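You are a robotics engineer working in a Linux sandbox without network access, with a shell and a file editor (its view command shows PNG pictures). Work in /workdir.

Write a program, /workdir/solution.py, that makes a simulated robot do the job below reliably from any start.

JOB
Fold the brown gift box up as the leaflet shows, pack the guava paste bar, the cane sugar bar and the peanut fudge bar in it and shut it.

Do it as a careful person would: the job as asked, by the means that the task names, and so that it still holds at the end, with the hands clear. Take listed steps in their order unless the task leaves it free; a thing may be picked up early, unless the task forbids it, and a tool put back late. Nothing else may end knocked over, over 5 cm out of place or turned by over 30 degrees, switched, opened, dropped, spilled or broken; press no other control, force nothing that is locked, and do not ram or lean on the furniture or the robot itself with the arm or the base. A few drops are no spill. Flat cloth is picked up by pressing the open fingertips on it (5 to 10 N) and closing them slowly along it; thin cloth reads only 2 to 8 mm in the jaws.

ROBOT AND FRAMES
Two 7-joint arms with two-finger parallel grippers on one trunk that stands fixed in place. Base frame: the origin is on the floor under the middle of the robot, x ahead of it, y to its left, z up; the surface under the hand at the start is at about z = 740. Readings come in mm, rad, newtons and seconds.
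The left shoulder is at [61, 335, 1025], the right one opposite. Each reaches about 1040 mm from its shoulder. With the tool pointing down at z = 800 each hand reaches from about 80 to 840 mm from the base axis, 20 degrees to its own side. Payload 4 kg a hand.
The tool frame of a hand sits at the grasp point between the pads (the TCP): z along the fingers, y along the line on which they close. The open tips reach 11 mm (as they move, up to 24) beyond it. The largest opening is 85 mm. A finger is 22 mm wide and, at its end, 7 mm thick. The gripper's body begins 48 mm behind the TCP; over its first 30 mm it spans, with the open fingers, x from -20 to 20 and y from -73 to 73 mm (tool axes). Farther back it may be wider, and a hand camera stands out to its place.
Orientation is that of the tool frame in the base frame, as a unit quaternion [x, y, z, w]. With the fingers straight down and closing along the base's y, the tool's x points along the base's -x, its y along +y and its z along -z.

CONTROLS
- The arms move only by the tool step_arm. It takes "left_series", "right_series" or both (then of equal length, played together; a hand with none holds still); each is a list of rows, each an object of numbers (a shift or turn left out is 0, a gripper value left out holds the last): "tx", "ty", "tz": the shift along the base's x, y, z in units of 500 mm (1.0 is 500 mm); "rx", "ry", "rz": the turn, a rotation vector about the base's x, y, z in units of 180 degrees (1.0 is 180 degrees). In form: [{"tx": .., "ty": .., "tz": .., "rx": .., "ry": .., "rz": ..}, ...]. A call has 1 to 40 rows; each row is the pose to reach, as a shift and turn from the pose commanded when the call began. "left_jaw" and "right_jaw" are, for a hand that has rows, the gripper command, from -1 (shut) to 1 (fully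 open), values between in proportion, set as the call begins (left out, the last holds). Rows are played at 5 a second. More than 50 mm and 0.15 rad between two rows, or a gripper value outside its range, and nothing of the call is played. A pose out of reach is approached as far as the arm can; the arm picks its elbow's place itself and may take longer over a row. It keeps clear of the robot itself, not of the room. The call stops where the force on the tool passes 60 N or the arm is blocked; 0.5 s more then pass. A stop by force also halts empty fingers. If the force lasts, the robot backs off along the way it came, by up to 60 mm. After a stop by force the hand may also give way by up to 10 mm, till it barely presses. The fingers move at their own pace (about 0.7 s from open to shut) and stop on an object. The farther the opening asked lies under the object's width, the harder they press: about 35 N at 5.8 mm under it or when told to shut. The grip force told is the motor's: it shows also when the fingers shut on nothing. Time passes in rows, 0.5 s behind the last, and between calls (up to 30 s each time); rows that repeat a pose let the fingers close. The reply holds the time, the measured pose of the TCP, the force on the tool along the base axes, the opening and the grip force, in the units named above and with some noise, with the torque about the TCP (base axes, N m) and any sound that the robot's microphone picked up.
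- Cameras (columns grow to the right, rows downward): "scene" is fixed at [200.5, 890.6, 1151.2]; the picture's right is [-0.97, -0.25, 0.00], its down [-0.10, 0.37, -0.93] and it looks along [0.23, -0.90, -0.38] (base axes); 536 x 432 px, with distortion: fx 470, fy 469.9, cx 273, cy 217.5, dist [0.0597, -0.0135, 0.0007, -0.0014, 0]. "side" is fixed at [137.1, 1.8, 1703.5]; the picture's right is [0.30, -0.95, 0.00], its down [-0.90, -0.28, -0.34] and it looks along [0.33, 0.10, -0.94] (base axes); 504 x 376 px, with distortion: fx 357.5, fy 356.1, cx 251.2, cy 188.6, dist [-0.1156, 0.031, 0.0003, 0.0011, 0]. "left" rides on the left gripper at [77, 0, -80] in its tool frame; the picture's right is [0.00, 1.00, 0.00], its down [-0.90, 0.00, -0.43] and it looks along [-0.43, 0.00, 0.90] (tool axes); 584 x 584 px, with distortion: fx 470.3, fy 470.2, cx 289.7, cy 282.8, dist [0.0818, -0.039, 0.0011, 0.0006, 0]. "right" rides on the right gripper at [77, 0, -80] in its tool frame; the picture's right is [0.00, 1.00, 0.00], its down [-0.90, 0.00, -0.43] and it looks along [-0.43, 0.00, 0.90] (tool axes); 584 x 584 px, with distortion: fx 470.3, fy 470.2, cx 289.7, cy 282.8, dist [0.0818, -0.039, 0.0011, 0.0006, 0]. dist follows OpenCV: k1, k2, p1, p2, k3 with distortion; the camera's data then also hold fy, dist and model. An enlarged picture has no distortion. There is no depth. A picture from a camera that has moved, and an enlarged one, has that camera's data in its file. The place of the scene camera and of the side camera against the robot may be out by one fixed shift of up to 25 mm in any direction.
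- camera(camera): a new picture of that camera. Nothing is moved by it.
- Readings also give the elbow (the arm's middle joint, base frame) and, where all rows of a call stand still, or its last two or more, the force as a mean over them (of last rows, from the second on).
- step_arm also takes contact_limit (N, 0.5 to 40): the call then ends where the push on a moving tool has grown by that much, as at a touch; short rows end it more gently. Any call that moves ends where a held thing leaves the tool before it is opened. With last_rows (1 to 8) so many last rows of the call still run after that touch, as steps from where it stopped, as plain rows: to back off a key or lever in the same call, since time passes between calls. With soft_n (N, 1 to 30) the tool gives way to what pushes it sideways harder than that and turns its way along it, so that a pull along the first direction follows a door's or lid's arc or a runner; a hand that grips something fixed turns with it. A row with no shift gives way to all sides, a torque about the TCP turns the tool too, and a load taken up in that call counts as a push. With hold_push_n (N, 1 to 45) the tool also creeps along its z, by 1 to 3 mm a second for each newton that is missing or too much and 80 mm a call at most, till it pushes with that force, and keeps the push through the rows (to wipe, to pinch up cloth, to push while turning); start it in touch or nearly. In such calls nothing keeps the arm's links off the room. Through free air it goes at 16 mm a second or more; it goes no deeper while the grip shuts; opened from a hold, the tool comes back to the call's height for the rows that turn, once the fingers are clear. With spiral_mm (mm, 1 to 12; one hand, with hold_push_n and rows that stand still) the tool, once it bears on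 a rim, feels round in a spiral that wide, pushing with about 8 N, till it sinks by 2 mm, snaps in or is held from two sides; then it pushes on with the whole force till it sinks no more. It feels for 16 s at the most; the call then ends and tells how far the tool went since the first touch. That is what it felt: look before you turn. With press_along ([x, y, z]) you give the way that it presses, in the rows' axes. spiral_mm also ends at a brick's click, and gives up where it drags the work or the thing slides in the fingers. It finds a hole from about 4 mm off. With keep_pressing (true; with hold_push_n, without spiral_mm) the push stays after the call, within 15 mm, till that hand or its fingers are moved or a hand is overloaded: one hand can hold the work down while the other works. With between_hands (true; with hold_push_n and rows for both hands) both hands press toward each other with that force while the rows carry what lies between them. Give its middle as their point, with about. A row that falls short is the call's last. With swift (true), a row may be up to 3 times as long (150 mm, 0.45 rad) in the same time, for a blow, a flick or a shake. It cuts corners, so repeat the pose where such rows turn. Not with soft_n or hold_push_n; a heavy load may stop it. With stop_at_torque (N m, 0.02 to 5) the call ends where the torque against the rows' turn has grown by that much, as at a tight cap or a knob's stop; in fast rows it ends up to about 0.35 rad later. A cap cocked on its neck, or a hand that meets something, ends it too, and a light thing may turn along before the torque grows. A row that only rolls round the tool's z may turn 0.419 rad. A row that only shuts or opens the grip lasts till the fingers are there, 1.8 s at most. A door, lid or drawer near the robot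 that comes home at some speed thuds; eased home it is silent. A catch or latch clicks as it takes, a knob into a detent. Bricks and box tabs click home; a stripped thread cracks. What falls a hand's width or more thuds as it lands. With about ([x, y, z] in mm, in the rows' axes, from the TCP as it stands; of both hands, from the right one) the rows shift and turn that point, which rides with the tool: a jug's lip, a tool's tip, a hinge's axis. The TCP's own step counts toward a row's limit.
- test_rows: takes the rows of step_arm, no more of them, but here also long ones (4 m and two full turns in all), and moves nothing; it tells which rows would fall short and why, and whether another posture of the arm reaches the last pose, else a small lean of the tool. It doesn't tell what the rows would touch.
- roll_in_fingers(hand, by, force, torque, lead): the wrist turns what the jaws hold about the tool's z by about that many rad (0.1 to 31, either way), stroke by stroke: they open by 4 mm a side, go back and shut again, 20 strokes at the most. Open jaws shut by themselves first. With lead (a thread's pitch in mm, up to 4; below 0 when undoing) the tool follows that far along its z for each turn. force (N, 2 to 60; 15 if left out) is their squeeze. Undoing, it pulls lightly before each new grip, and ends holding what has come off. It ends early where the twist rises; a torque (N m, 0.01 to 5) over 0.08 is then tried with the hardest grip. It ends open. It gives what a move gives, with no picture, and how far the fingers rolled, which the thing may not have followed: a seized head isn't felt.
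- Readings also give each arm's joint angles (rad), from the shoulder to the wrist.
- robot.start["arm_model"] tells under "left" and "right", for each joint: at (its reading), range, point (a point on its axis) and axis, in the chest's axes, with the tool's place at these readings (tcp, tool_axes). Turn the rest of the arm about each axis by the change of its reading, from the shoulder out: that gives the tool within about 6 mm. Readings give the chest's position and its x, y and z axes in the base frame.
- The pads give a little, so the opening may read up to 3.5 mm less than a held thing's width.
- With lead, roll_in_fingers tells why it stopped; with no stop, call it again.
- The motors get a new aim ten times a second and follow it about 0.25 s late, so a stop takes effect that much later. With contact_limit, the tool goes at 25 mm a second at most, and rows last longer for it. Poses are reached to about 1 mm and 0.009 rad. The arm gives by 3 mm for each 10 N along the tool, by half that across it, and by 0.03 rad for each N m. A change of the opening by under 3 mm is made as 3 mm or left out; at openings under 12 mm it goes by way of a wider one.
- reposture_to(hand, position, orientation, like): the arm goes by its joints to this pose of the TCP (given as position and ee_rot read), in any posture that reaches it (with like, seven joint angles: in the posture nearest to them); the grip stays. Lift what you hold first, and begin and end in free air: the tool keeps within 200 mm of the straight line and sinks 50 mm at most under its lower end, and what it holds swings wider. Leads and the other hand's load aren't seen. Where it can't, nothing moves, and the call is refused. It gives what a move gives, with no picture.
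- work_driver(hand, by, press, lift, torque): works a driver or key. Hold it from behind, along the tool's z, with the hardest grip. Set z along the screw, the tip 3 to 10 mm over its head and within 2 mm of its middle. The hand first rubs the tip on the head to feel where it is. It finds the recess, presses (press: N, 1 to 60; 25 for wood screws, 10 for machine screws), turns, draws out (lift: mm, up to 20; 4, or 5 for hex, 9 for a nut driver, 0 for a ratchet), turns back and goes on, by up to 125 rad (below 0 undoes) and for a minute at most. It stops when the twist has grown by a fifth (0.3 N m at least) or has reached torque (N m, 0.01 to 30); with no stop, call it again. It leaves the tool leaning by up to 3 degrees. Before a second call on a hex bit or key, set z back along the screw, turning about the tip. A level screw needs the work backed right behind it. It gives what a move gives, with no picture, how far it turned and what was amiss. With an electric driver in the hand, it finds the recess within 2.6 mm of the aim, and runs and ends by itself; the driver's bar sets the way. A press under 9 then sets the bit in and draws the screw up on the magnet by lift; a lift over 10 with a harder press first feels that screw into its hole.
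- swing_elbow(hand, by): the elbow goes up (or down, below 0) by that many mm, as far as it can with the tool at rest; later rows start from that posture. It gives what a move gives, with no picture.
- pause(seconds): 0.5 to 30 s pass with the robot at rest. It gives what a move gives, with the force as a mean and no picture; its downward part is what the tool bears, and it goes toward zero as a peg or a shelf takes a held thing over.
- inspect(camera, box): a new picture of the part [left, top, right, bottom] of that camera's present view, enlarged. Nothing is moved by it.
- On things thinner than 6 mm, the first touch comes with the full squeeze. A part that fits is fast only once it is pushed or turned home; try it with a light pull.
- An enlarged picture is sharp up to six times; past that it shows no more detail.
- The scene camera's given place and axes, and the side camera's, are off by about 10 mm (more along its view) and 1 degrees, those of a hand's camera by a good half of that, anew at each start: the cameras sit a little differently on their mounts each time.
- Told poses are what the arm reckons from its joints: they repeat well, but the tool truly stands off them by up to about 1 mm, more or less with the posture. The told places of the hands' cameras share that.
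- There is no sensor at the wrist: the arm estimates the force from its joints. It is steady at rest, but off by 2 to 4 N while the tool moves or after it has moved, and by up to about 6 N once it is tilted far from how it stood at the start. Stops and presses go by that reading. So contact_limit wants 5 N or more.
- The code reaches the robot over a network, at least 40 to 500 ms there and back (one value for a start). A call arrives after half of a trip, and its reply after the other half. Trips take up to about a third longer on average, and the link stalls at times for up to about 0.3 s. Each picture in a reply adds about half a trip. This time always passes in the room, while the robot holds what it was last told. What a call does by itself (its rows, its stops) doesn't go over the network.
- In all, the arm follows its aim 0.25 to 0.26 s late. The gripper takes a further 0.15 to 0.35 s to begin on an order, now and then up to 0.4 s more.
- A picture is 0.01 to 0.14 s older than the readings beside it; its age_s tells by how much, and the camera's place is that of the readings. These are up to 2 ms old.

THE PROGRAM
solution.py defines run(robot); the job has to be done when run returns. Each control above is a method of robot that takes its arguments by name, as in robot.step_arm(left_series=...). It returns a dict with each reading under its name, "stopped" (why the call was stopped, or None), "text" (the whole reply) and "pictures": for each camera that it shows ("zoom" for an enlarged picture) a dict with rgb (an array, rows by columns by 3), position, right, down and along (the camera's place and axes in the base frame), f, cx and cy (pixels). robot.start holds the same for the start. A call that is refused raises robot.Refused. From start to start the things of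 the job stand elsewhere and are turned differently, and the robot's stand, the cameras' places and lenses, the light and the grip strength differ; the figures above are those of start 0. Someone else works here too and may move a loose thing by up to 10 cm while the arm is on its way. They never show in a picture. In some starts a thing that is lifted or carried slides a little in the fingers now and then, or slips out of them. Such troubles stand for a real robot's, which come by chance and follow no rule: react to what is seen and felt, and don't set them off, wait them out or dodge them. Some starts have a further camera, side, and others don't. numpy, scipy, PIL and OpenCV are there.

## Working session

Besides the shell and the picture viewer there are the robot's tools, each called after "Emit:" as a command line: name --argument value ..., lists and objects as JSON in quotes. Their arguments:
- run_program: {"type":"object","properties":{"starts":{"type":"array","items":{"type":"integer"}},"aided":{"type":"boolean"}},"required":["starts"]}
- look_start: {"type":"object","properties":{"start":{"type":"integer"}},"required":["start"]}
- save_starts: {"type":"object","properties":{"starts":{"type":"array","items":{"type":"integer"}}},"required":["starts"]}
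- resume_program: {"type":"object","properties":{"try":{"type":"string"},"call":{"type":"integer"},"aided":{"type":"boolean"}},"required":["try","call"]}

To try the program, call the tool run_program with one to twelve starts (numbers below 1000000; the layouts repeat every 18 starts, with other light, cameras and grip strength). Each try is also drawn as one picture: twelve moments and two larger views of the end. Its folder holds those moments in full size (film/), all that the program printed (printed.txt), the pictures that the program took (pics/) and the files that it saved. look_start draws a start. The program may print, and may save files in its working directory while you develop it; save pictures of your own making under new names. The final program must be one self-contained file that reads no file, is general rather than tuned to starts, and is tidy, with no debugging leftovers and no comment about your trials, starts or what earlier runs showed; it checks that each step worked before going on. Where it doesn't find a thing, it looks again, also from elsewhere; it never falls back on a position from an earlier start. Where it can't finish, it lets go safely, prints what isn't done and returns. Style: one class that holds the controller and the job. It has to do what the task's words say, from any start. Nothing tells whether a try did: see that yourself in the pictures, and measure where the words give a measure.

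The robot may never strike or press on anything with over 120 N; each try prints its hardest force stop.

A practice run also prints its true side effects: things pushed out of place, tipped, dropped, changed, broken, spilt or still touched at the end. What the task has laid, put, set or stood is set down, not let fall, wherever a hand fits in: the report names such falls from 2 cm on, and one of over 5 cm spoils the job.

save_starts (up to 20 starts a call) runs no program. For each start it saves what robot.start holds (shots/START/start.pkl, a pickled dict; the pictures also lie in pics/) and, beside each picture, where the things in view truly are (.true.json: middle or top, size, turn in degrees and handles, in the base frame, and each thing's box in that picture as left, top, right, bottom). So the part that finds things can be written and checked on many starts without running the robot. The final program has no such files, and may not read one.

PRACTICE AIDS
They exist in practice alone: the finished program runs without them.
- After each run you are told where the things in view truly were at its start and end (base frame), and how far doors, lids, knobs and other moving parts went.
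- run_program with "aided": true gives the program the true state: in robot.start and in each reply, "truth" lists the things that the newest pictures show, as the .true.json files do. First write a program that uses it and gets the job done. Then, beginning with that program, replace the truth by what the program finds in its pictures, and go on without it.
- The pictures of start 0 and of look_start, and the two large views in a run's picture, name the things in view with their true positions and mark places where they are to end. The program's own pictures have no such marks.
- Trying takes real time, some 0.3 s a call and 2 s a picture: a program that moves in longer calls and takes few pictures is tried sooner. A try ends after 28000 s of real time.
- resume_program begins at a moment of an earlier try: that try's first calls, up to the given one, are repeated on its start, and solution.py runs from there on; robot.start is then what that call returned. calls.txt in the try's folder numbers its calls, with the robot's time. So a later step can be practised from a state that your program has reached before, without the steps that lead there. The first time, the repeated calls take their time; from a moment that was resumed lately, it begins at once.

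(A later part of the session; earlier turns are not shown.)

```bash
cd /workdir && sed -n 800,1250p w/core.py
```

```text
    def crease_side(self, hand):
        """Roll the box over the edge of its base, so that the table bends the side flap up."""
        side = -SIDE[hand]
        self.take_box(hand, self.folding_place)
        place, rot = self.at_front_wall(hand)
        pivot = self.point((91 * side, 0, 0))
        way = [(pivot + UP * min(3, angle) + roll @ (place - pivot), roll @ rot)
               for angle in range(0, 61, 6) for roll in [turn(self.axes()[:, 1], angle * side)]]
        self.move(hand, *way, swing=0.11)
        self.wait(4)
        self.mark("rolled", hand)
        self.move(hand, *way[::-1], swing=0.11, rest=2)
        self.mark("level", hand)
        self.release_box(hand)
        self.observe({"back wall": 69, hand + " outer wall": 29})
        require(self.bends[hand + " outer wall"] > 15, "the side flap does not stay up")

    def straighten_back_wall(self):
        """The back wall has opened a little by now: turn it to the right hand and push it upright."""
        def finger(x, y, z):
            return self.tool((x, y, z), CORNER, BACK, 42)

        self.take_box("left", self.folding_place - (0, 0, 45))
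        self.travel("right", finger(240, 118, 50), 300, jaw=0)
        self.move("right", finger(25, 118, 50))
        self.mark("behind", "right")
        self.move("right", finger(25, 52, 50), step=10, rest=3)
        self.mark("wall", "right")
        self.move("right", finger(25, 100, 50), finger(200, 130, 130))
        self.mark("wall", "right")
        self.stand_by("right")
        self.carry("left", self.folding_place)
        self.release_box("left")
        self.observe({"back wall": 86})

    @staticmethod
    def curled(side, outer, inner, along=48):
        """A point on the outside of the inner wall, for given bends of the outer wall and of the two creases above it."""
        x, z = 91.0, 1.0
        for length, angle in ((63.7, outer), (5, outer + inner / 2), (along, outer + inner), (1, outer + inner - 90)):
            x, z = x + length * cos(angle), z + length * sin(angle)
        return vec(side * x, 0, z)

    def roll_side(self, hand):
        """Lift the side flap with one finger and comb it over the ears and down into the box."""
        side = -SIDE[hand]

        def comb(spot, lean, opening, offset):
            return self.tool(spot + vec(0, -17, 0), fingertips(opening) + vec(0, side * offset, 0), FRONT, lean, (side, 0))

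        def leading(spot, opening):
            return comb(spot, 50, opening, opening / 2 + 9)

        self.move(hand, comb(vec(280 * side, 0, 130), 20, 0, 0), leading(vec(250 * side, 0, 22), 0), jaw=0)
        self.move(hand, leading(vec(208 * side, 0, 22), 0), *[leading(self.curled(side, outer, 8), 0) for outer in (18, 28, 38, 48)], step=12)
        self.mark("comb", hand)
        self.move(hand, *[leading(self.curled(side, outer, 8), 62) for outer in (58, 68, 78)], step=12, jaw=62)
        self.move(hand, *[leading(self.curled(side, *bends), 62) for bends in ((86, 15), (90, 30), (90, 45))], step=10)
        self.mark("comb", hand)
        for z, lean, opening, rest in ((42, 42, 62, 1), (38, 31, 58, 1), (34, 20, 52, 1), (32, 6, 40, 35), (20, 0, 32, 1)):
            self.move(hand, comb(vec(92.5 * side, 0, z), lean, opening, -opening / 2), jaw=opening, step=10, swing=0.08, rest=rest)
            self.mark("squeeze", hand)

    def lock_side(self, hand):
        """Squeeze the doubled wall flat and press on its top till its tabs click into the base."""
        side = -SIDE[hand]

        def astride(z, opening):
            return self.tool((92.5 * side, 30, z), fingertips(opening) - vec(0, side * opening / 2, 0), FRONT, 28)

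        self.move(hand, astride(22, 24), jaw=24, step=10)
        self.move(hand, astride(16, 16), jaw=16, step=10, rest=1)
        self.move(hand, astride(18, 3), jaw=3, rest=8)
        self.mark("squeeze %.1f %.1f" % (self.opening(hand), self.state[hand + "_gripper_force"]), hand)
        if self.opening(hand) > 7:
            self.grip(hand, 0)
            self.mark("harder %.1f %.1f" % (self.opening(hand), self.state[hand + "_gripper_force"]), hand)
        self.grip(hand, 26)
        self.move(hand, astride(90, 26))
        self.mark("free", hand)
        if not self.clicked:
            self.move(hand, self.tool((88.5 * side, -8, 78), fingertips(0), FRONT), jaw=0, rest=6)
            self.touch_down(hand, 16)
            self.mark("touch", hand)
            for force in (10, 16, 24):
                if not self.clicked:
                    self.shift(hand, 0, rest=10, hold_push_n=force)
                    self.mark("press %d" % force, hand)
            self.let_go(hand)

    def fold_side(self, hand):
        panels = [hand + panel for panel in (" outer wall", " wall top", " inner wall")]
        if self.bends["back wall"] < 84:
            self.straighten_back_wall()
        self.take_box(OTHER[hand], self.folding_place)
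        if self.bends[panels[0]] < 75:
            self.clicked = False
            self.roll_side(hand)
        else:
            self.travel(hand, self.tool((75 * -SIDE[hand], 0, 30), fingertips(45), FRONT), 130, jaw=45)
        self.lock_side(hand)
        self.release_box(OTHER[hand])
        self.observe(dict.fromkeys(panels, 90))
        require(self.clicked and self.bends[panels[0]] > 82, "the side wall has not locked")

    # ---------------------------------------------------------------- packing

    def over_bar(self, hand, bar, height):
        rot = pointing_down(SIDE[hand] * ((SIDE[hand] * bar[2] - 50) % 180 + 50))
        return vec(*bar[:2], TABLE_Z + height) - rot @ BAR_GRIP, rot

    def pick_up(self, name):
        """Take a bar with a grip too light to dent it, and tell which hand has it."""
        expected = self.bars.pop(name)
        hand = nearer(expected)
        self.travel(hand, self.over_bar(hand, expected, 40), 130, jaw=85)
        require(self.find_bar(name, [self.snap(hand)]), "the %s is gone" % name)
        bar = self.bars[name]
        require(apart(bar, expected) < 15 and abs(sin(bar[2] - expected[2])) < 0.2, "the %s has been moved" % name)
        del self.bars[name]
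        self.move(hand, self.over_bar(hand, bar, 40), self.over_bar(hand, bar, 28), jaw=60)
        require(not self.move(hand, self.over_bar(hand, bar, 5), contact_limit=6, step=5), "the fingers came down on something")
        self.shift(hand, 0, jaw=min(BAR_SIZE[1], bar[3] + 1.5) - BARS[name][2], rest=5)
        self.mark("grip %.1f" % self.state[hand + "_gripper_force"], hand)
        self.laden = hand
        self.shift(hand, UP * 27)
        self.mark("bar %.1f" % self.state[hand + "_gripper_force"], hand)
        self.check_load()
        return hand

    def put_down(self, hand, pose):
        self.mark("carried %.1f" % self.state[hand + "_gripper_force"], hand)
        self.move(hand, pose, contact_limit=6, step=4)
        self.mark("down", hand)
        self.laden = None
        self.grip(hand, 46)

    def leeway(self, name, spots):
        """How far a bar at these spots is from being in the way of the work."""
        x, y, _ = self.flat_place
        middles = [self.point(BLANK_MIDDLE), self.turning_spot, vec(x, y, 0), vec(self.folding_place[0], 0, 0)]
        busy = [(spot, BLANK_RADIUS + 55) for a, b in zip(middles, middles[1:]) for spot in np.linspace(a, b, 5)]
        busy += [((x, y + along), 110) for along in (-370, -290, 270)] + [((self.folding_place[0], along), 130) for along in (-300, 300)]
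        busy += [(bar, 110) for other, bar in self.bars.items() if other != name and spots.ndim > 1]
        return np.min([apart(spots, spot) - radius for spot, radius in busy], axis=0)

    def clear_table(self):
        """Move aside the bars that lie where the blank or the hands will go."""
        for name in BARS:
            bar = self.bar(name)
            if self.leeway(name, bar) > -10:
                continue
            hand = self.pick_up(name)
            leeway = np.min([self.leeway(name, CHART), self.rim - 70, self.room - 130, 590 - apart(CHART, shoulder(hand))], axis=0)
            spot = CHART.reshape(-1, 3)[np.argmin(apart(CHART, bar) - 20 * np.minimum(leeway, 10))]
            rot = self.aim[hand][1]
            self.move(hand, (spot + UP * 32 - rot @ BAR_GRIP, rot), step=25)
            self.check_load()
            self.put_down(hand, (spot + UP * 3.5 - rot @ BAR_GRIP, rot))
            self.bars[name] = vec(*spot[:2], *bar[2:])
            self.let_go(hand)
            self.stand_by(hand)

    def widest_gap(self):
        """The place along the box that is farthest from the bars in it, and how far."""
        places = np.arange(47, -48, -1)
        gaps = np.min([abs(places - x) for x in self.packed.values()] or [np.inf], axis=0)
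        return places[np.argmax(gaps)], np.max(gaps)

    def part_bars(self):
        """Push the packed bars apart, just so far that the lid's wings still pass outside them."""
        def fingers(x, z, opening=0):
            return self.tool((x, 6, z), fingertips(opening), FRONT)

        hand, x = nearer(self.box), self.widest_gap()[0]
        self.travel(hand, fingers(x, 90), 280, jaw=0)
        self.confirm_box(hand)
        require(not self.move(hand, fingers(x, 8), contact_limit=6, step=5), "the fingers came down on something")
        self.move(hand, fingers(0, 8), step=10)
        self.move(hand, fingers(0, 8, 33), jaw=33, rest=4)
        self.mark("parted", hand)
        self.stand_by(hand)
        self.look_in()

    def lay_in(self, hand):
        """Carry the bar low round the box, lift it over the side wall and lay it down, leaning away from the nearer wall."""
        def over(x, z, lean=0):
            return self.tool((x, 2, z), BAR_GRIP, FRONT, lean, (-np.sign(x) or 1, 0))

        start, rot = self.local(hand, BAR_GRIP), self.aim[hand][1]
        x, gap = self.widest_gap()
        side, lean = -SIDE[hand], abs(x) / 3
        polar = np.linspace((np.hypot(*start[:2]), np.degrees(np.arctan2(*start[:2]))), (ELBOW_ROOM, 90 * side), 5)[1:-1]
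        way = [(self.point((r * sin(bearing), r * cos(bearing), 32)) - rot @ BAR_GRIP, rot) for r, bearing in polar]
        self.move(hand, *way, over(ELBOW_ROOM * side, 32), step=30)
        self.confirm_box(hand)
        self.check_load()
        self.move(hand, over(200 * side, 32), over(200 * side, 92), over(x / 2, 92), over(x, 58, lean), over(x, 22, lean), step=30)
        self.put_down(hand, over(x, 4 if gap > 56 else 14.5, lean))
        self.move(hand, over(x, 60, lean), over(x / 2, 90), over(200 * side, 110), step=30)

    def pack(self, name):
        if name not in self.bars:
            self.look_in()
            if name in self.packed:
                return
        bar, stand = self.bar(name), self.folding_place.copy()
        if apart(bar, stand) < ELBOW_ROOM:
            stand[1] = bar[1] + np.copysign(ELBOW_ROOM + 20, self.box[1] - bar[1])
        self.bring_box(stand)
        if self.widest_gap()[1] < 56:
            self.part_bars()
        self.lay_in(self.pick_up(name))
        self.look_in()
        require(name in self.packed, "the %s is not in the box" % name)

    # ---------------------------------------------------------------- shutting

    def at_tuck(self, hand, bend=0, above=22, back=0):
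        return self.tool((-20 * SIDE[hand], 59 + back, 175), fingertips(0) + vec(0, 0, above), (-SIDE[hand], 0), bend, FRONT)

    def pinch_tuck(self, hand):
        self.travel(hand, self.at_tuck(hand, above=80), 320, jaw=50)
        self.confirm_box(hand)
        self.pinch(hand, self.at_tuck(hand))

    def release_tuck(self, hand, bend=0):
        self.grip(hand, 40)
        self.move(hand, self.at_tuck(hand, bend, 80), step=25)

    def fold_wing(self, hand):
        side = -SIDE[hand]

        def finger(x, y):
            return self.tool((x * side, y, 128), fingertips(0), FRONT, 50, (side, 0))

        def on_wing(angle):
            return finger(87 + 40 * cos(angle), 57 - 40 * sin(angle) + 12 * np.clip(3 * cos(angle), -1, 1))

        self.bring_box(self.folding_place)
        self.pinch_tuck(OTHER[hand])
        self.travel(hand, finger(190, 90), 250, jaw=0)
        self.move(hand, on_wing(-30), step=25)
        self.move(hand, *[on_wing(a) for a in np.linspace(-10, 162, 18)], step=12)
        self.wait(14)
        self.mark("wing", hand)
        self.move(hand, *[on_wing(a) for a in (140, 120, 100, 80)], finger(190, 10), step=20)
        self.mark("released", hand)
        self.stand_by(hand)
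        self.release_tuck(OTHER[hand])
        self.observe({hand + " wing": 94})
        require(self.bends[hand + " wing"] > 85, "the wing does not stay folded")

    def steady_box(self):
        self.bring_box(self.shutting_place)
        self.hold("left", (-97, 0), (-1, 0), 260, force=12, lean=22, height=60)

    def bend_tuck(self):
        if self.bends["tuck"] > 45:
            return
        self.steady_box()
        self.pinch_tuck("right")
        self.move("right", *[self.at_tuck("right", bend, back=bend / 10) for bend in range(10, 101, 10)], swing=0.1)
        self.wait(14)
        self.mark("tuck", "right")
        self.move("right", *[self.at_tuck("right", bend) for bend in (90, 80, 70)], swing=0.1)
        self.release_tuck("right", 70)
        self.move("right", self.at_tuck("right", 30, 90))
        self.mark("released", "right")
        self.let_go("left")
        self.observe({"tuck": 62})
        require(self.bends["tuck"] > 45, "the tuck flap does not stay bent")

    def lower_lid(self):
        """Comb the tuck flap under with the front finger; then the rear one leads the lid down till the flap is in the box."""
        def jaws(tip, lean, opening, finger):
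            return self.tool((0, *tip), fingertips(opening) - vec(0, finger * opening / 2, 0), (1, 0), lean, FRONT)

        def on_tuck(angle):
            tip = 58 - 46 * sin(angle) + 7 * np.clip(1.5 * cos(angle - 25), 0, 1), 176 + 46 * cos(angle)
            return jaws(tip, -15 * min(1, angle / 80), 60, -1)

        def on_lid(angle, lean):
            return jaws((57 - 75 * sin(angle) + cos(angle), 65 + 75 * cos(angle) + sin(angle)), lean, 38, 1)

        self.travel("right", jaws((40, 245), 0, 60, -1), 320, jaw=60)
        self.confirm_box("right")
        self.move("right", on_tuck(35))
        self.move("right", *[on_tuck(a) for a in range(50, 111, 10)], step=10, rest=2)
        self.mark("comb", "right")
        self.move("right", on_lid(0, -15), jaw=38, step=4, rest=2)
        self.mark("vee", "right")
        self.move("right", *[on_lid(a, max(a - 32, -15)) for a in range(8, 65, 8)], step=10)
        self.mark("lid", "right")
        self.move("right", on_lid(70, 18), on_lid(78, 5), on_lid(86, 0), step=10)
        self.mark("lid", "right")
        self.let_go("right")

    def shut_lid(self):
        require(not 20 < self.bends["lid"] < 70, "the lid hangs half open")
        self.steady_box()
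        if self.bends["lid"] < 70:
            self.lower_lid()
        else:
            self.travel("right", self.tool((15, -40, 120), fingertips(0), (1, 0)), 200)
        self.move("right", self.tool((15, -40, 92), fingertips(0), (1, 0)), jaw=0, rest=2)
        self.touch_down("right", 34)
        self.shift("right", -UP * 2, rest=10)
        self.mark("home", "right")
        self.let_go("right")
        self.let_go("left")
        self.observe({"lid": 90, "tuck": 88})
        require(self.bends["lid"] > 84, "the lid does not stay shut")

    # ---------------------------------------------------------------- the job

    def withdraw(self):
        """Let go of everything gently and take the hands away."""
        def loosen(hand):
            if self.laden == hand:
                self.laden = None
                self.touch_down(hand, self.pose(hand)[0][2] - TABLE_Z - BAR_GRIP[2] - 3)
            self.grip(hand, self.opening(hand) + 20)

        def draw_back(hand):
            self.shift(hand, -30 * self.pose(hand)[1][:, 2] + 30 * UP)

        self.settle(*HANDS)
        for action in (loosen, draw_back, self.stand_by):
            for hand in HANDS:
                with suppress(Trouble, self.robot.Refused):
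                    action(hand)

    def steps(self):
        steps = [("find the things", self.survey, ()),
                 ("raise the front wall", self.raise_front_wall, ()),
                 ("lift the tuck flap", self.lift_tuck, ()),
                 ("lift the lid", self.lift_lid, ()),
                 ("raise the back wall", self.raise_back_wall, ())]
        for task, step in (("fold the %s ears", self.fold_ears), ("raise the %s side", self.crease_side), ("lock the %s side", self.fold_side)):
            steps += [(task % hand, step, (hand,)) for hand in ("right", "left")]
        steps += [("pack the " + name, self.pack, (name,)) for name in BARS]
        steps += [("fold the %s wing" % hand, self.fold_wing, (hand,)) for hand in ("right", "left")]
        return steps + [("bend the tuck flap", self.bend_tuck, ()), ("shut the lid", self.shut_lid, ())]

    def attempt(self, step, arguments, again):
        try:
            if again and self.flat_place is not None:
                self.observe()
            step(*arguments)
            return True
        except (Trouble, self.robot.Refused) as trouble:
            print("Trouble:", trouble)
        self.withdraw()
        return False

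    def work(self):
        steps = self.steps()
        for number, (task, step, arguments) in enumerate(steps):
            if not any(self.attempt(step, arguments, again) for again in range(TRIES)):
                print("Not done:", ", ".join(task for task, _, _ in steps[number:]))
                return
        print("The box is folded, packed and shut.")
```

```bash
cd /workdir && cat w/dev.py && cat w/x1.py && cat w/mk3.py && ls; ls runs 2>/dev/null | tail -30
```

```text
import json,pickle,base64,zlib
KEEP=('mount','box','bends','bars','packed','rim','room','turning_spot','flat_place','folding_place','shutting_place')
def short(n): return ''.join(w[0] for w in n.split()) if n not in('lid','tuck') else n
def tname(n): return n.replace('brown gift box ','').replace('tuck flap','tuck').replace('lid wing','wing')
class Dev(GiftBoxPacker):
    first=0; last=99; n0=0
    def __init__(s,robot):
        super().__init__(robot); s.n=s.n0; s.T={}; s.snd=[]; s.shown={}; s.pic=0; s.note(robot.start)
    def say(s,*a,loud=False):
        t=' '.join(map(str,a)).replace(', ',',')
        with open('marks.txt','a') as f: f.write(t+'\n')
        if loud: print(t)
    def note(s,r):
        for t in r.get('truth') or []: s.T[tname(t['name'])]=dict(t,at=s.n)
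    def call(s,name,**k):
        try: r=super().call(name,**k)
        except s.robot.Refused as e: s.say('[%d] REFUSED'%s.n,name,str(e)[:200],loud=True); raise
        s.n+=1; s.note(r)
        ex=[l for l in r.get('text','').split('\n') if not l.startswith(('left_','right_','chest','time','left joints','right joints'))]
        s.snd+=[l[:90] for l in ex if 'leant' in l or 'heard' in l.lower()]
        if r.get('stopped') and 'contact_limit' not in k: s.snd.append('STOP '+r['stopped'][:60])
        if 'out of reach' in r.get('text',''): s.say('REACH',s.n,ex,[r[h+'_joint angles'] for h in HANDS],loud=True)
        with open('log.jsonl','a') as f: f.write(json.dumps(dict(n=s.n,name=name,k=k,r={a:b for a,b in r.items() if a not in('pictures','text')},extra=ex))+'\n')
        return r
    def snap(s,hand):
        v=super().snap(hand); v['n']=s.n; return v
    def ang(s):
        out=[]
        for n,v in sorted(s.T.items()):
            if 'now' in v and abs(v['now']-s.shown.get(n,0))>=1:
                s.shown[n]=v['now']; out.append('%s=%.0f'%(short(n),v['now'])+('' if v['at']>=s.n-2 else '?'))
        return ' '.join(out)
    def mark(s,tag,hand=None):
        t='[%d] %s'%(s.n,tag); b=s.T.get('brown gift box')
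        if hand: t+=' %s f%s o%.0f'%(s.local(hand,vec(*CORNER)).round().astype(int).tolist(),(s.axes().T@s.force(hand)).round().astype(int).tolist(),s.opening(hand))
        if b and b['at']==s.n and hand:
            d=s.axes().T@(vec(*b['centre'])-s.point((0,0,1))); t+=' box%+.0f%+.0f%+.0f/%+.0f'%(*d,(b['yaw']-s.box[2]+180)%360-180)+(' t%d'%b['tilt'] if b['tilt'] else '')
        for lh,ln in [(s.laden,s.held)]*bool(s.laden):
          if ln in s.T and s.T[ln]['at']==s.n:
            b=s.T[ln]; p,R=s.pose(lh); t+=' held%s t%d'%((R.T@(vec(*b['centre'])-p)).round().astype(int).tolist(),b['tilt'])
        s.say(t,s.ang(),*s.snd,loud=any('leant' in x or 'thud' in x for x in s.snd)); s.snd=[]
    held=None
    def pick_up(s,name): s.held=name; return super().pick_up(name)
    def find_bar(s,name,views):
        ok=super().find_bar(name,views); b=s.T.get(name)
        if ok and b: s.say('     err %+.1f %+.1f %+.1f'%(*(s.bars[name][:2]-b['centre'][:2]),(s.bars[name][2]-b['yaw']+90)%180-90))
        return ok
    def measure(s,views,changed):
        before=(s.box.copy(),dict(s.bends),list(changed)); ok=super().measure(views,changed); b=s.T.get('brown gift box')
        true={n:s.T[n]['now'] for n in s.bends if n in s.T}
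        with open('measures.pkl','ab') as f: pickle.dump(dict(n=[v['n'] for v in views],before=before,mount=s.mount,true=true,box=b and [*b['centre'][:2],b['yaw']],at={n:v['at'] for n,v in s.T.items()}),f)
        if ok and b:
            d=s.axes().T@(s.point((0,0,1))-vec(*b['centre']))
            s.say('     at',s.box.round().tolist(),'err %+.1f %+.1f %+.1f'%(*d[:2],(s.box[2]-b['yaw']+180)%360-180),*['%s %.0f/%.0f'%(short(n),s.bends[n],true[n]) for n in true if n in changed or abs(s.bends[n]-true[n])>4])
        return ok
    def steps(s): return super().steps()[s.first:s.last+1]
    def attempt(s,step,arguments,again):
        i=[(f,a) for _,f,a in super().steps()].index((step,arguments)); s.say('== %d %s %s call %d t%.0f'%(i,step.__name__,' '.join(arguments),s.n,s.state['time']))
        if not again: pickle.dump((s.n,{k:getattr(s,k) for k in KEEP}),open('state%d.pkl'%i,'wb'))
        ok=super().attempt(step,arguments,again)
        if not ok: s.mark('FAILED'); print('step',i,'call',s.n)
        return ok
    def report(s):
        s.say('END',' '.join('%s=%.0f'%(short(n),v['now']) for n,v in sorted(s.T.items()) if 'now' in v),*['%s%s'%(n[:4],(s.axes().T@(vec(*s.T[n]['centre'])-s.point((0,0,0)))).round().astype(int).tolist()) for n in BARS if n in s.T],loud=True)
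def run(robot):
    s=Dev(robot)
    if STATE: s.__dict__.update(pickle.loads(zlib.decompress(base64.b64decode(STATE))))
    s.work(); s.report()
STATE=None

def xwork(s):
    h='left'; N='guava paste bar'; s.settle(h); p,R=s.aim[h]
    def g(o,rest=3):
        s.call('step_arm',left_series=[{}]*rest,left_jaw=o/42.5-1); r=s.state
        return r[h+'_opening'],r[h+'_gripper_force'],bool(r['stopped'])
    def area(): return int((wrapper(s.snap(h),N)>0).sum()/100)
    s.say('area',area())
    for pre,o in ((41,38),(40.6,37.5),(50,37.5),(40.1,37),(50,37),(39.6,36.5),(50,36.5),(50,36)):
        out=[]
        for k in range(30):
            g(pre); out.append(g(o))
            if pre<45 and k%3==2: g(50)
        g(60); a=np.array(out,float)
        s.say(pre,o,'open %.1f..%.1f force %.1f..%.1f mean %.1f stops %s area %d'%(a[:,0].min(),a[:,0].max(),a[:,1].min(),a[:,1].max(),a[:,1].mean(),np.nonzero(a[:,2])[0].tolist(),area()))
Dev.work=xwork
"""mk3.py [last] | mk3.py RUN_start first [last] [extra.py]: build dev solution.py (with saved state for resuming)"""
import sys,pickle,base64,zlib,glob,py_compile
a=sys.argv[1:]; src=open('/workdir/w/core.py').read()+open('/workdir/w/dev.py').read()
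ex=[x for x in a if x.endswith('.py')]; a=[x for x in a if x not in ex]
if len(a)>=2:
    d=glob.glob('/workdir/runs/'+a[0]+'*')[0]; n,st=pickle.load(open(d+'/state%s.pkl'%a[1].split(':')[0],'rb'))
    src+='STATE=%r\nDev.first=%s; Dev.n0=%d\n'%(base64.b64encode(zlib.compress(pickle.dumps(st))).decode(),a[1].split(':')[-1],n); print('resume',d.split('/')[-1],'call',n); a=a[2:]
if a: src+='Dev.last=%s\n'%a[0]
for x in ex: src+=open(x).read()
open('/workdir/solution.py','w').write(src); py_compile.compile('/workdir/solution.py',doraise=True)
__pycache__
pics
runs
shots
solution.py
start0
w
047_start923
048_start923
049_start919
049_start921
049_start922
049_start924
049_start926
050_start919
051_start928
051_start929
051_start931
051_start932
051_start933
051_start935
052_start932
053_start932
054_start932
055_start927
055_start930
055_start934
055_start936
055_start938
055_start941
055_start943
056_start929
057_start929
058_start929
059_start936
059_start941
060_start936
```

```bash
cd /workdir && cat w/t9.py; cat runs/060_start936/marks.txt; cat runs/060_start936/printed.txt; ls runs/060_start936 runs/054_start932; cat runs/054_start932/marks.txt | head -40; cat runs/053_start932/marks.txt | head -60;  cat runs/052_start932/marks.txt | head -60
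```

```text
from off import *; import core,re
def faces(w,l=95,h=17):
    ring=vec((-1,-1),(1,-1),(1,1),(-1,1))*(l/2,w/2); low,high=np.c_[ring,np.zeros(4)],np.c_[ring,np.full(4,h)]
    return [high]+[vec(low[i-1],low[i],high[i],high[i-1]) for i in range(4)]
key=sys.argv[1]; name=[n for n in BARS if key in n][0]
for d in sorted(sum([glob.glob('/workdir/runs/'+a+'*') for a in sys.argv[2:]],[])):
    log=[json.loads(l) for l in open(d+'/log.jsonl')]; cams=[e['n'] for e in log if e['name']=='camera']
    fs=[f for f in sorted(glob.glob(d+'/pics/*.png')) if not f.split('/')[-1].startswith('000')]; F=dict(zip(cams,fs))
    st=sorted(glob.glob(d+'/state*.pkl'),key=lambda f:int(re.findall(r'\d+',f)[-1]))[-1]; s=Off(); s.mount=pickle.load(open(st,'rb'))[1]['mount']; out=[]
    for i,e in enumerate(log):
        if e['name']!='camera' or i==0: continue
        h=e['k']['camera']; p=log[i-1]['r'].get(h+'_position'); T=[t for t in e['r'].get('truth') or [] if t['name']==name]
        if not p or p[2]>810 or not T or apart(p,T[0]['centre'])>25: continue
        v=dict(read_picture(load(F[e['n']])),hand=h); t=T[0]; z=t['centre'][2]-748.5
        val,_,share=fit_outline([wrapper(v,name)],lambda x:[s.drawn(v,[f+(0,0,z) for f in faces(x[3],x[4])],x)],vec(*t['centre'][:2],t['yaw'],38,95),(10,10,10,8,8))
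        g=[]
        for e2 in log[i+1:i+12]:
            if e2['name']!='step_arm': continue
            r=e2['r']; j=e2['k'].get(h+'_jaw')
            if j is not None and (j+1)*42.5<41 or (g and r[h+'_gripper_force']>1.5) or (g and 'left the' in (r['stopped'] or '')): g.append('%s%.1f/%.1f%s'%('' if j is None else 'c%.1f:'%((j+1)*42.5),r[h+'_opening'],r[h+'_gripper_force'],'!' if 'left the' in (r['stopped'] or '') else ''))
        print(d[-12:].replace('start',''),e['n'],h[0],'w%.1f l%.0f'%(val[3],val[4]),' '.join(g[:5]))
== 11 pack guava paste bar call 387 t1122
[389] bar guava paste bar [347.5,396.3,131.1,39.1] 0.84 bw=89 fw=90 lbe=90 lfe=90 liw=91 low=90 lwt=88 riw=91 row=90 rwt=88 tuck=-2
     err +1.5 -1.7 +0.1
[393] grip 0.3 [-405,-92,4] f[-1,0,1] o37 box-1-0+0/+0  STOP stopped in row 5 (left hand): the held thing left the tool; 
[394] bar 1.1 [-404,-93,31] f[0,-1,-1] o37 box-1-0+0/+0 held[-2,-1,20] t0 
[396] confirm 11136 10890 held[-2,0,26] t2 
[397] carried 0.1 [48,13,21] f[0,2,3] o37 box+3-2+0/+0 held[4,15,33] t0 lid=-2 rbe=90 rfe=90
[398] down [48,12,21] f[-1,0,3] o37 box+3-2+0/+0 held[3,15,32] t0 
[409] fit 0.98 
     at [429.0,-0.0,-90.0] err +0.2 +0.3 -0.3
[409] packed {'guav': 33} 
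== 12 pack cane sugar bar call 409 t1180
[411] bar cane sugar bar [536.5,471.8,57.0,39.6] 0.86 
     err +0.5 -2.2 +0.0
[418] FAILED 
== 12 pack cane sugar bar call 418 t1207
[426] fit 0.99 
     at [429.0,-0.0,-90.0] err +0.4 +0.3 -0.3
[428] bar cane sugar bar [538.0,473.9,57.0,39.6] 0.90 
     err +2.0 -0.1 +0.0
[431] grip 5.0 [-485,113,4] f[-1,-1,2] o40 box-0-0+0/+0 
[432] bar 5.7 [-484,112,30] f[-1,0,0] o40 box-0-0+0/+0 held[1,0,19] t0 
[434] confirm 10417 10359 held[2,0,19] t0 
[435] carried 5.3 [-47,14,21] f[-1,1,0] o40 box-0-0+0/+0 held[2,0,19] t16 
[436] down [-48,14,8] f[0,1,0] o41 box-0-0+0/+0 held[2,0,17] t9 
[447] fit 0.99 
     at [429.0,-0.0,-90.0] err +0.3 +0.2 -0.3
[447] packed {'guav': 32,'cane': -44} 
== 13 pack peanut fudge bar call 447 t1285
[449] confirm 7907 7907 
[452] parted [-1,17,7] f[0,0,2] o33 box-0-0+0/+0 
[462] fit 0.99 
     at [430.0,-1.0,-91.0] err +0.6 +0.8 -0.5
[462] packed {'guav': 48,'cane': -49} 
[464] bar peanut fudge bar [575.1,-275.1,140.4,38.9] 0.82 
     err +0.1 -0.1 +0.4
[467] grip 3.8 [266,139,4] f[1,0,2] o39 box-1-1+0/+1 
[468] bar 3.8 [266,139,30] f[-1,-1,1] o39 box-1-1+0/+1 held[1,0,19] t0 
[470] confirm 8993 8993 held[1,0,19] t0 
[471] carried 2.8 [-2,13,20] f[0,-1,1] o39 box-1-1+0/+1 held[1,1,19] t0 
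[472] down [-2,13,13] f[0,-1,1] o39 box-1-1+0/+1 held[1,1,19] t0 
[483] fit 0.99 
     at [430.0,-1.0,-91.0] err +0.5 +0.9 -0.5
[483] packed {'guav': 49,'cane': -51,'pean': -1} 
END bw=89 fw=90 lbe=90 lfe=90 liw=91 low=90 lwt=88 lw=0 lid=-1 rbe=90 rfe=90 riw=91 row=90 rwt=88 rw=-0 tuck=-2 guav[49,-3,10] cane[-53,1,10] pean[-3,1,10]
Trouble: the cane sugar bar has been moved
step 12 call 418
The box is folded, packed and shut.
END bw=89 fw=90 lbe=90 lfe=90 liw=91 low=90 lwt=88 lw=0 lid=-1 rbe=90 rfe=90 riw=91 row=90 rwt=88 rw=-0 tuck=-2 guav[49,-3,10] cane[-53,1,10] pean[-3,1,10]
runs/054_start932:
calls.txt
film
film.png
log.jsonl
marks.txt
pics
printed.txt
solution.py

runs/060_start936:
calls.txt
film
film.png
log.jsonl
marks.txt
measures.pkl
pics
printed.txt
solution.py
state11.pkl
state12.pkl
state13.pkl
area 474
41 38 open 36.9..38.5 force 0.4..1.8 mean 1.2 stops [] area 451
40.6 37.5 open 36.4..40.0 force 0.6..2.6 mean 1.4 stops [26] area 419
50 37.5 open 36.4..37.7 force 0.3..2.2 mean 1.2 stops [] area 391
40.1 37 open 35.6..37.2 force 0.0..1.9 mean 0.2 stops [3] area 356
50 37 open 37.2..37.2 force 0.0..0.2 mean 0.1 stops [] area 355
39.6 36.5 open 36.4..37.2 force 0.0..1.0 mean 0.2 stops [] area 353
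50 36.5 open 36.4..37.2 force 0.0..1.3 mean 0.2 stops [] area 354
50 36 open 35.9..36.9 force 0.2..1.7 mean 0.8 stops [] area 351
END bw=-0 lbe=0 liw=-0 low=-0 lwt=0 lw=0 lid=-0 rbe=-0 row=-0 rw=-0 tuck=0 guav[-100,243,10] cane[-197,-44,10] pean[358,12,8]
37.5 37.7/1.0+12 36.9/1.3+13 36.9/1.4+12 36.4/1.5+12 38.0/0.8+11 36.9/1.2+12 36.9/1.3+13
37 35.9/1.6+12 37.2/1.4+12 36.4/1.8+12 36.4/1.5+12 36.4/1.3+12 36.4/1.1+13 36.4/1.4+12
36.5 36.9/1.3+12 35.9/1.8+12 35.9/0.1!+0 36.9/1.2+0 36.9/0.0+0 36.9/0.1+0 36.9/0.0+0
36 35.9/1.0+0 35.9/0.5+0 36.4/0.6+0 36.4/0.9+0 36.9/0.5+0 36.9/0.0+0 35.9/0.5+0
35.5 36.4/1.4+0 36.4/0.8+0 35.6/0.7+4 35.6/0.9+0 35.9/0.4+0 35.9/0.6+0 36.4/0.6+0
35 33.5/1.4+6 35.1/0.9+4 33.5/0.9!+6 35.1/1.1+3 33.5/1.2+6 34.8/1.3+5 33.5/1.0+6
34 34.1/1.1+5 33.3/1.2+9 33.3/1.5!+8 33.5/1.1+6 34.1/1.5!+6 33.3/1.6+8 33.5/1.6!+6
33 33.3/0.1!+0 33.5/0.7+0 33.5/1.1+0 32.8/0.9+3 33.3/0.4+0 33.5/0.3+0 33.5/1.1+0
END bw=-0 lbe=0 liw=-0 low=-0 lwt=0 lw=0 lid=0 rbe=0 row=-0 rw=-0 tuck=-0 guav[-109,239,10] cane[-197,-44,10] pean[358,12,8]
44.0:44.5/0.0 41.0:41.1/0.0 38.0:36.9/1.3
44.0:43.7/0.1 41.0:40.8/0.0 38.0:38.0/0.8 35.0:34.8/0.0!
43.0:42.9/0.0 40.0:40.0/0.1 37.0:36.9/0.1 34.0:34.1/0.8
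44.0:43.9/0.1 41.0:41.1/0.1 38.0:38.0/0.0 35.0:35.1/0.6 32.0:30.4/3.2
42.0:42.1/0.0 37.0:37.2/0.0
42.0:42.4/0.0 36.0:36.4/0.0
42.0:42.4/0.2 35.0:35.1/0.3
42.0:42.4/0.1 34.0:32.5/0.6
42.0:42.4/0.0 33.0:32.0/1.3
38.0:38.0/0.2
37.0:37.2/0.0
36.0:35.9/0.1
35.0:35.1/0.4
34.0:34.3/0.4
33.0:32.8/0.8
32.7:32.5/0.8
32.7:32.8/0.0!
32.7:32.8/0.4
32.0:32.5/0.6
44.0:43.9/0.0 41.0:41.1/0.1 38.0:38.5/0.1 35.0:35.1/0.0 32.0:30.4/0.9 29.0:39.3/0.1! 26.0:30.4/1.9! 23.0:23.7/0.1!
END bw=-0 lbe=0 liw=-0 low=-0 lwt=0 lw=0 lid=0 rbe=-0 row=0 rw=0 tuck=-0 guav[-89,246,10] cane[-197,-43,10] pean[358,12,8]
```

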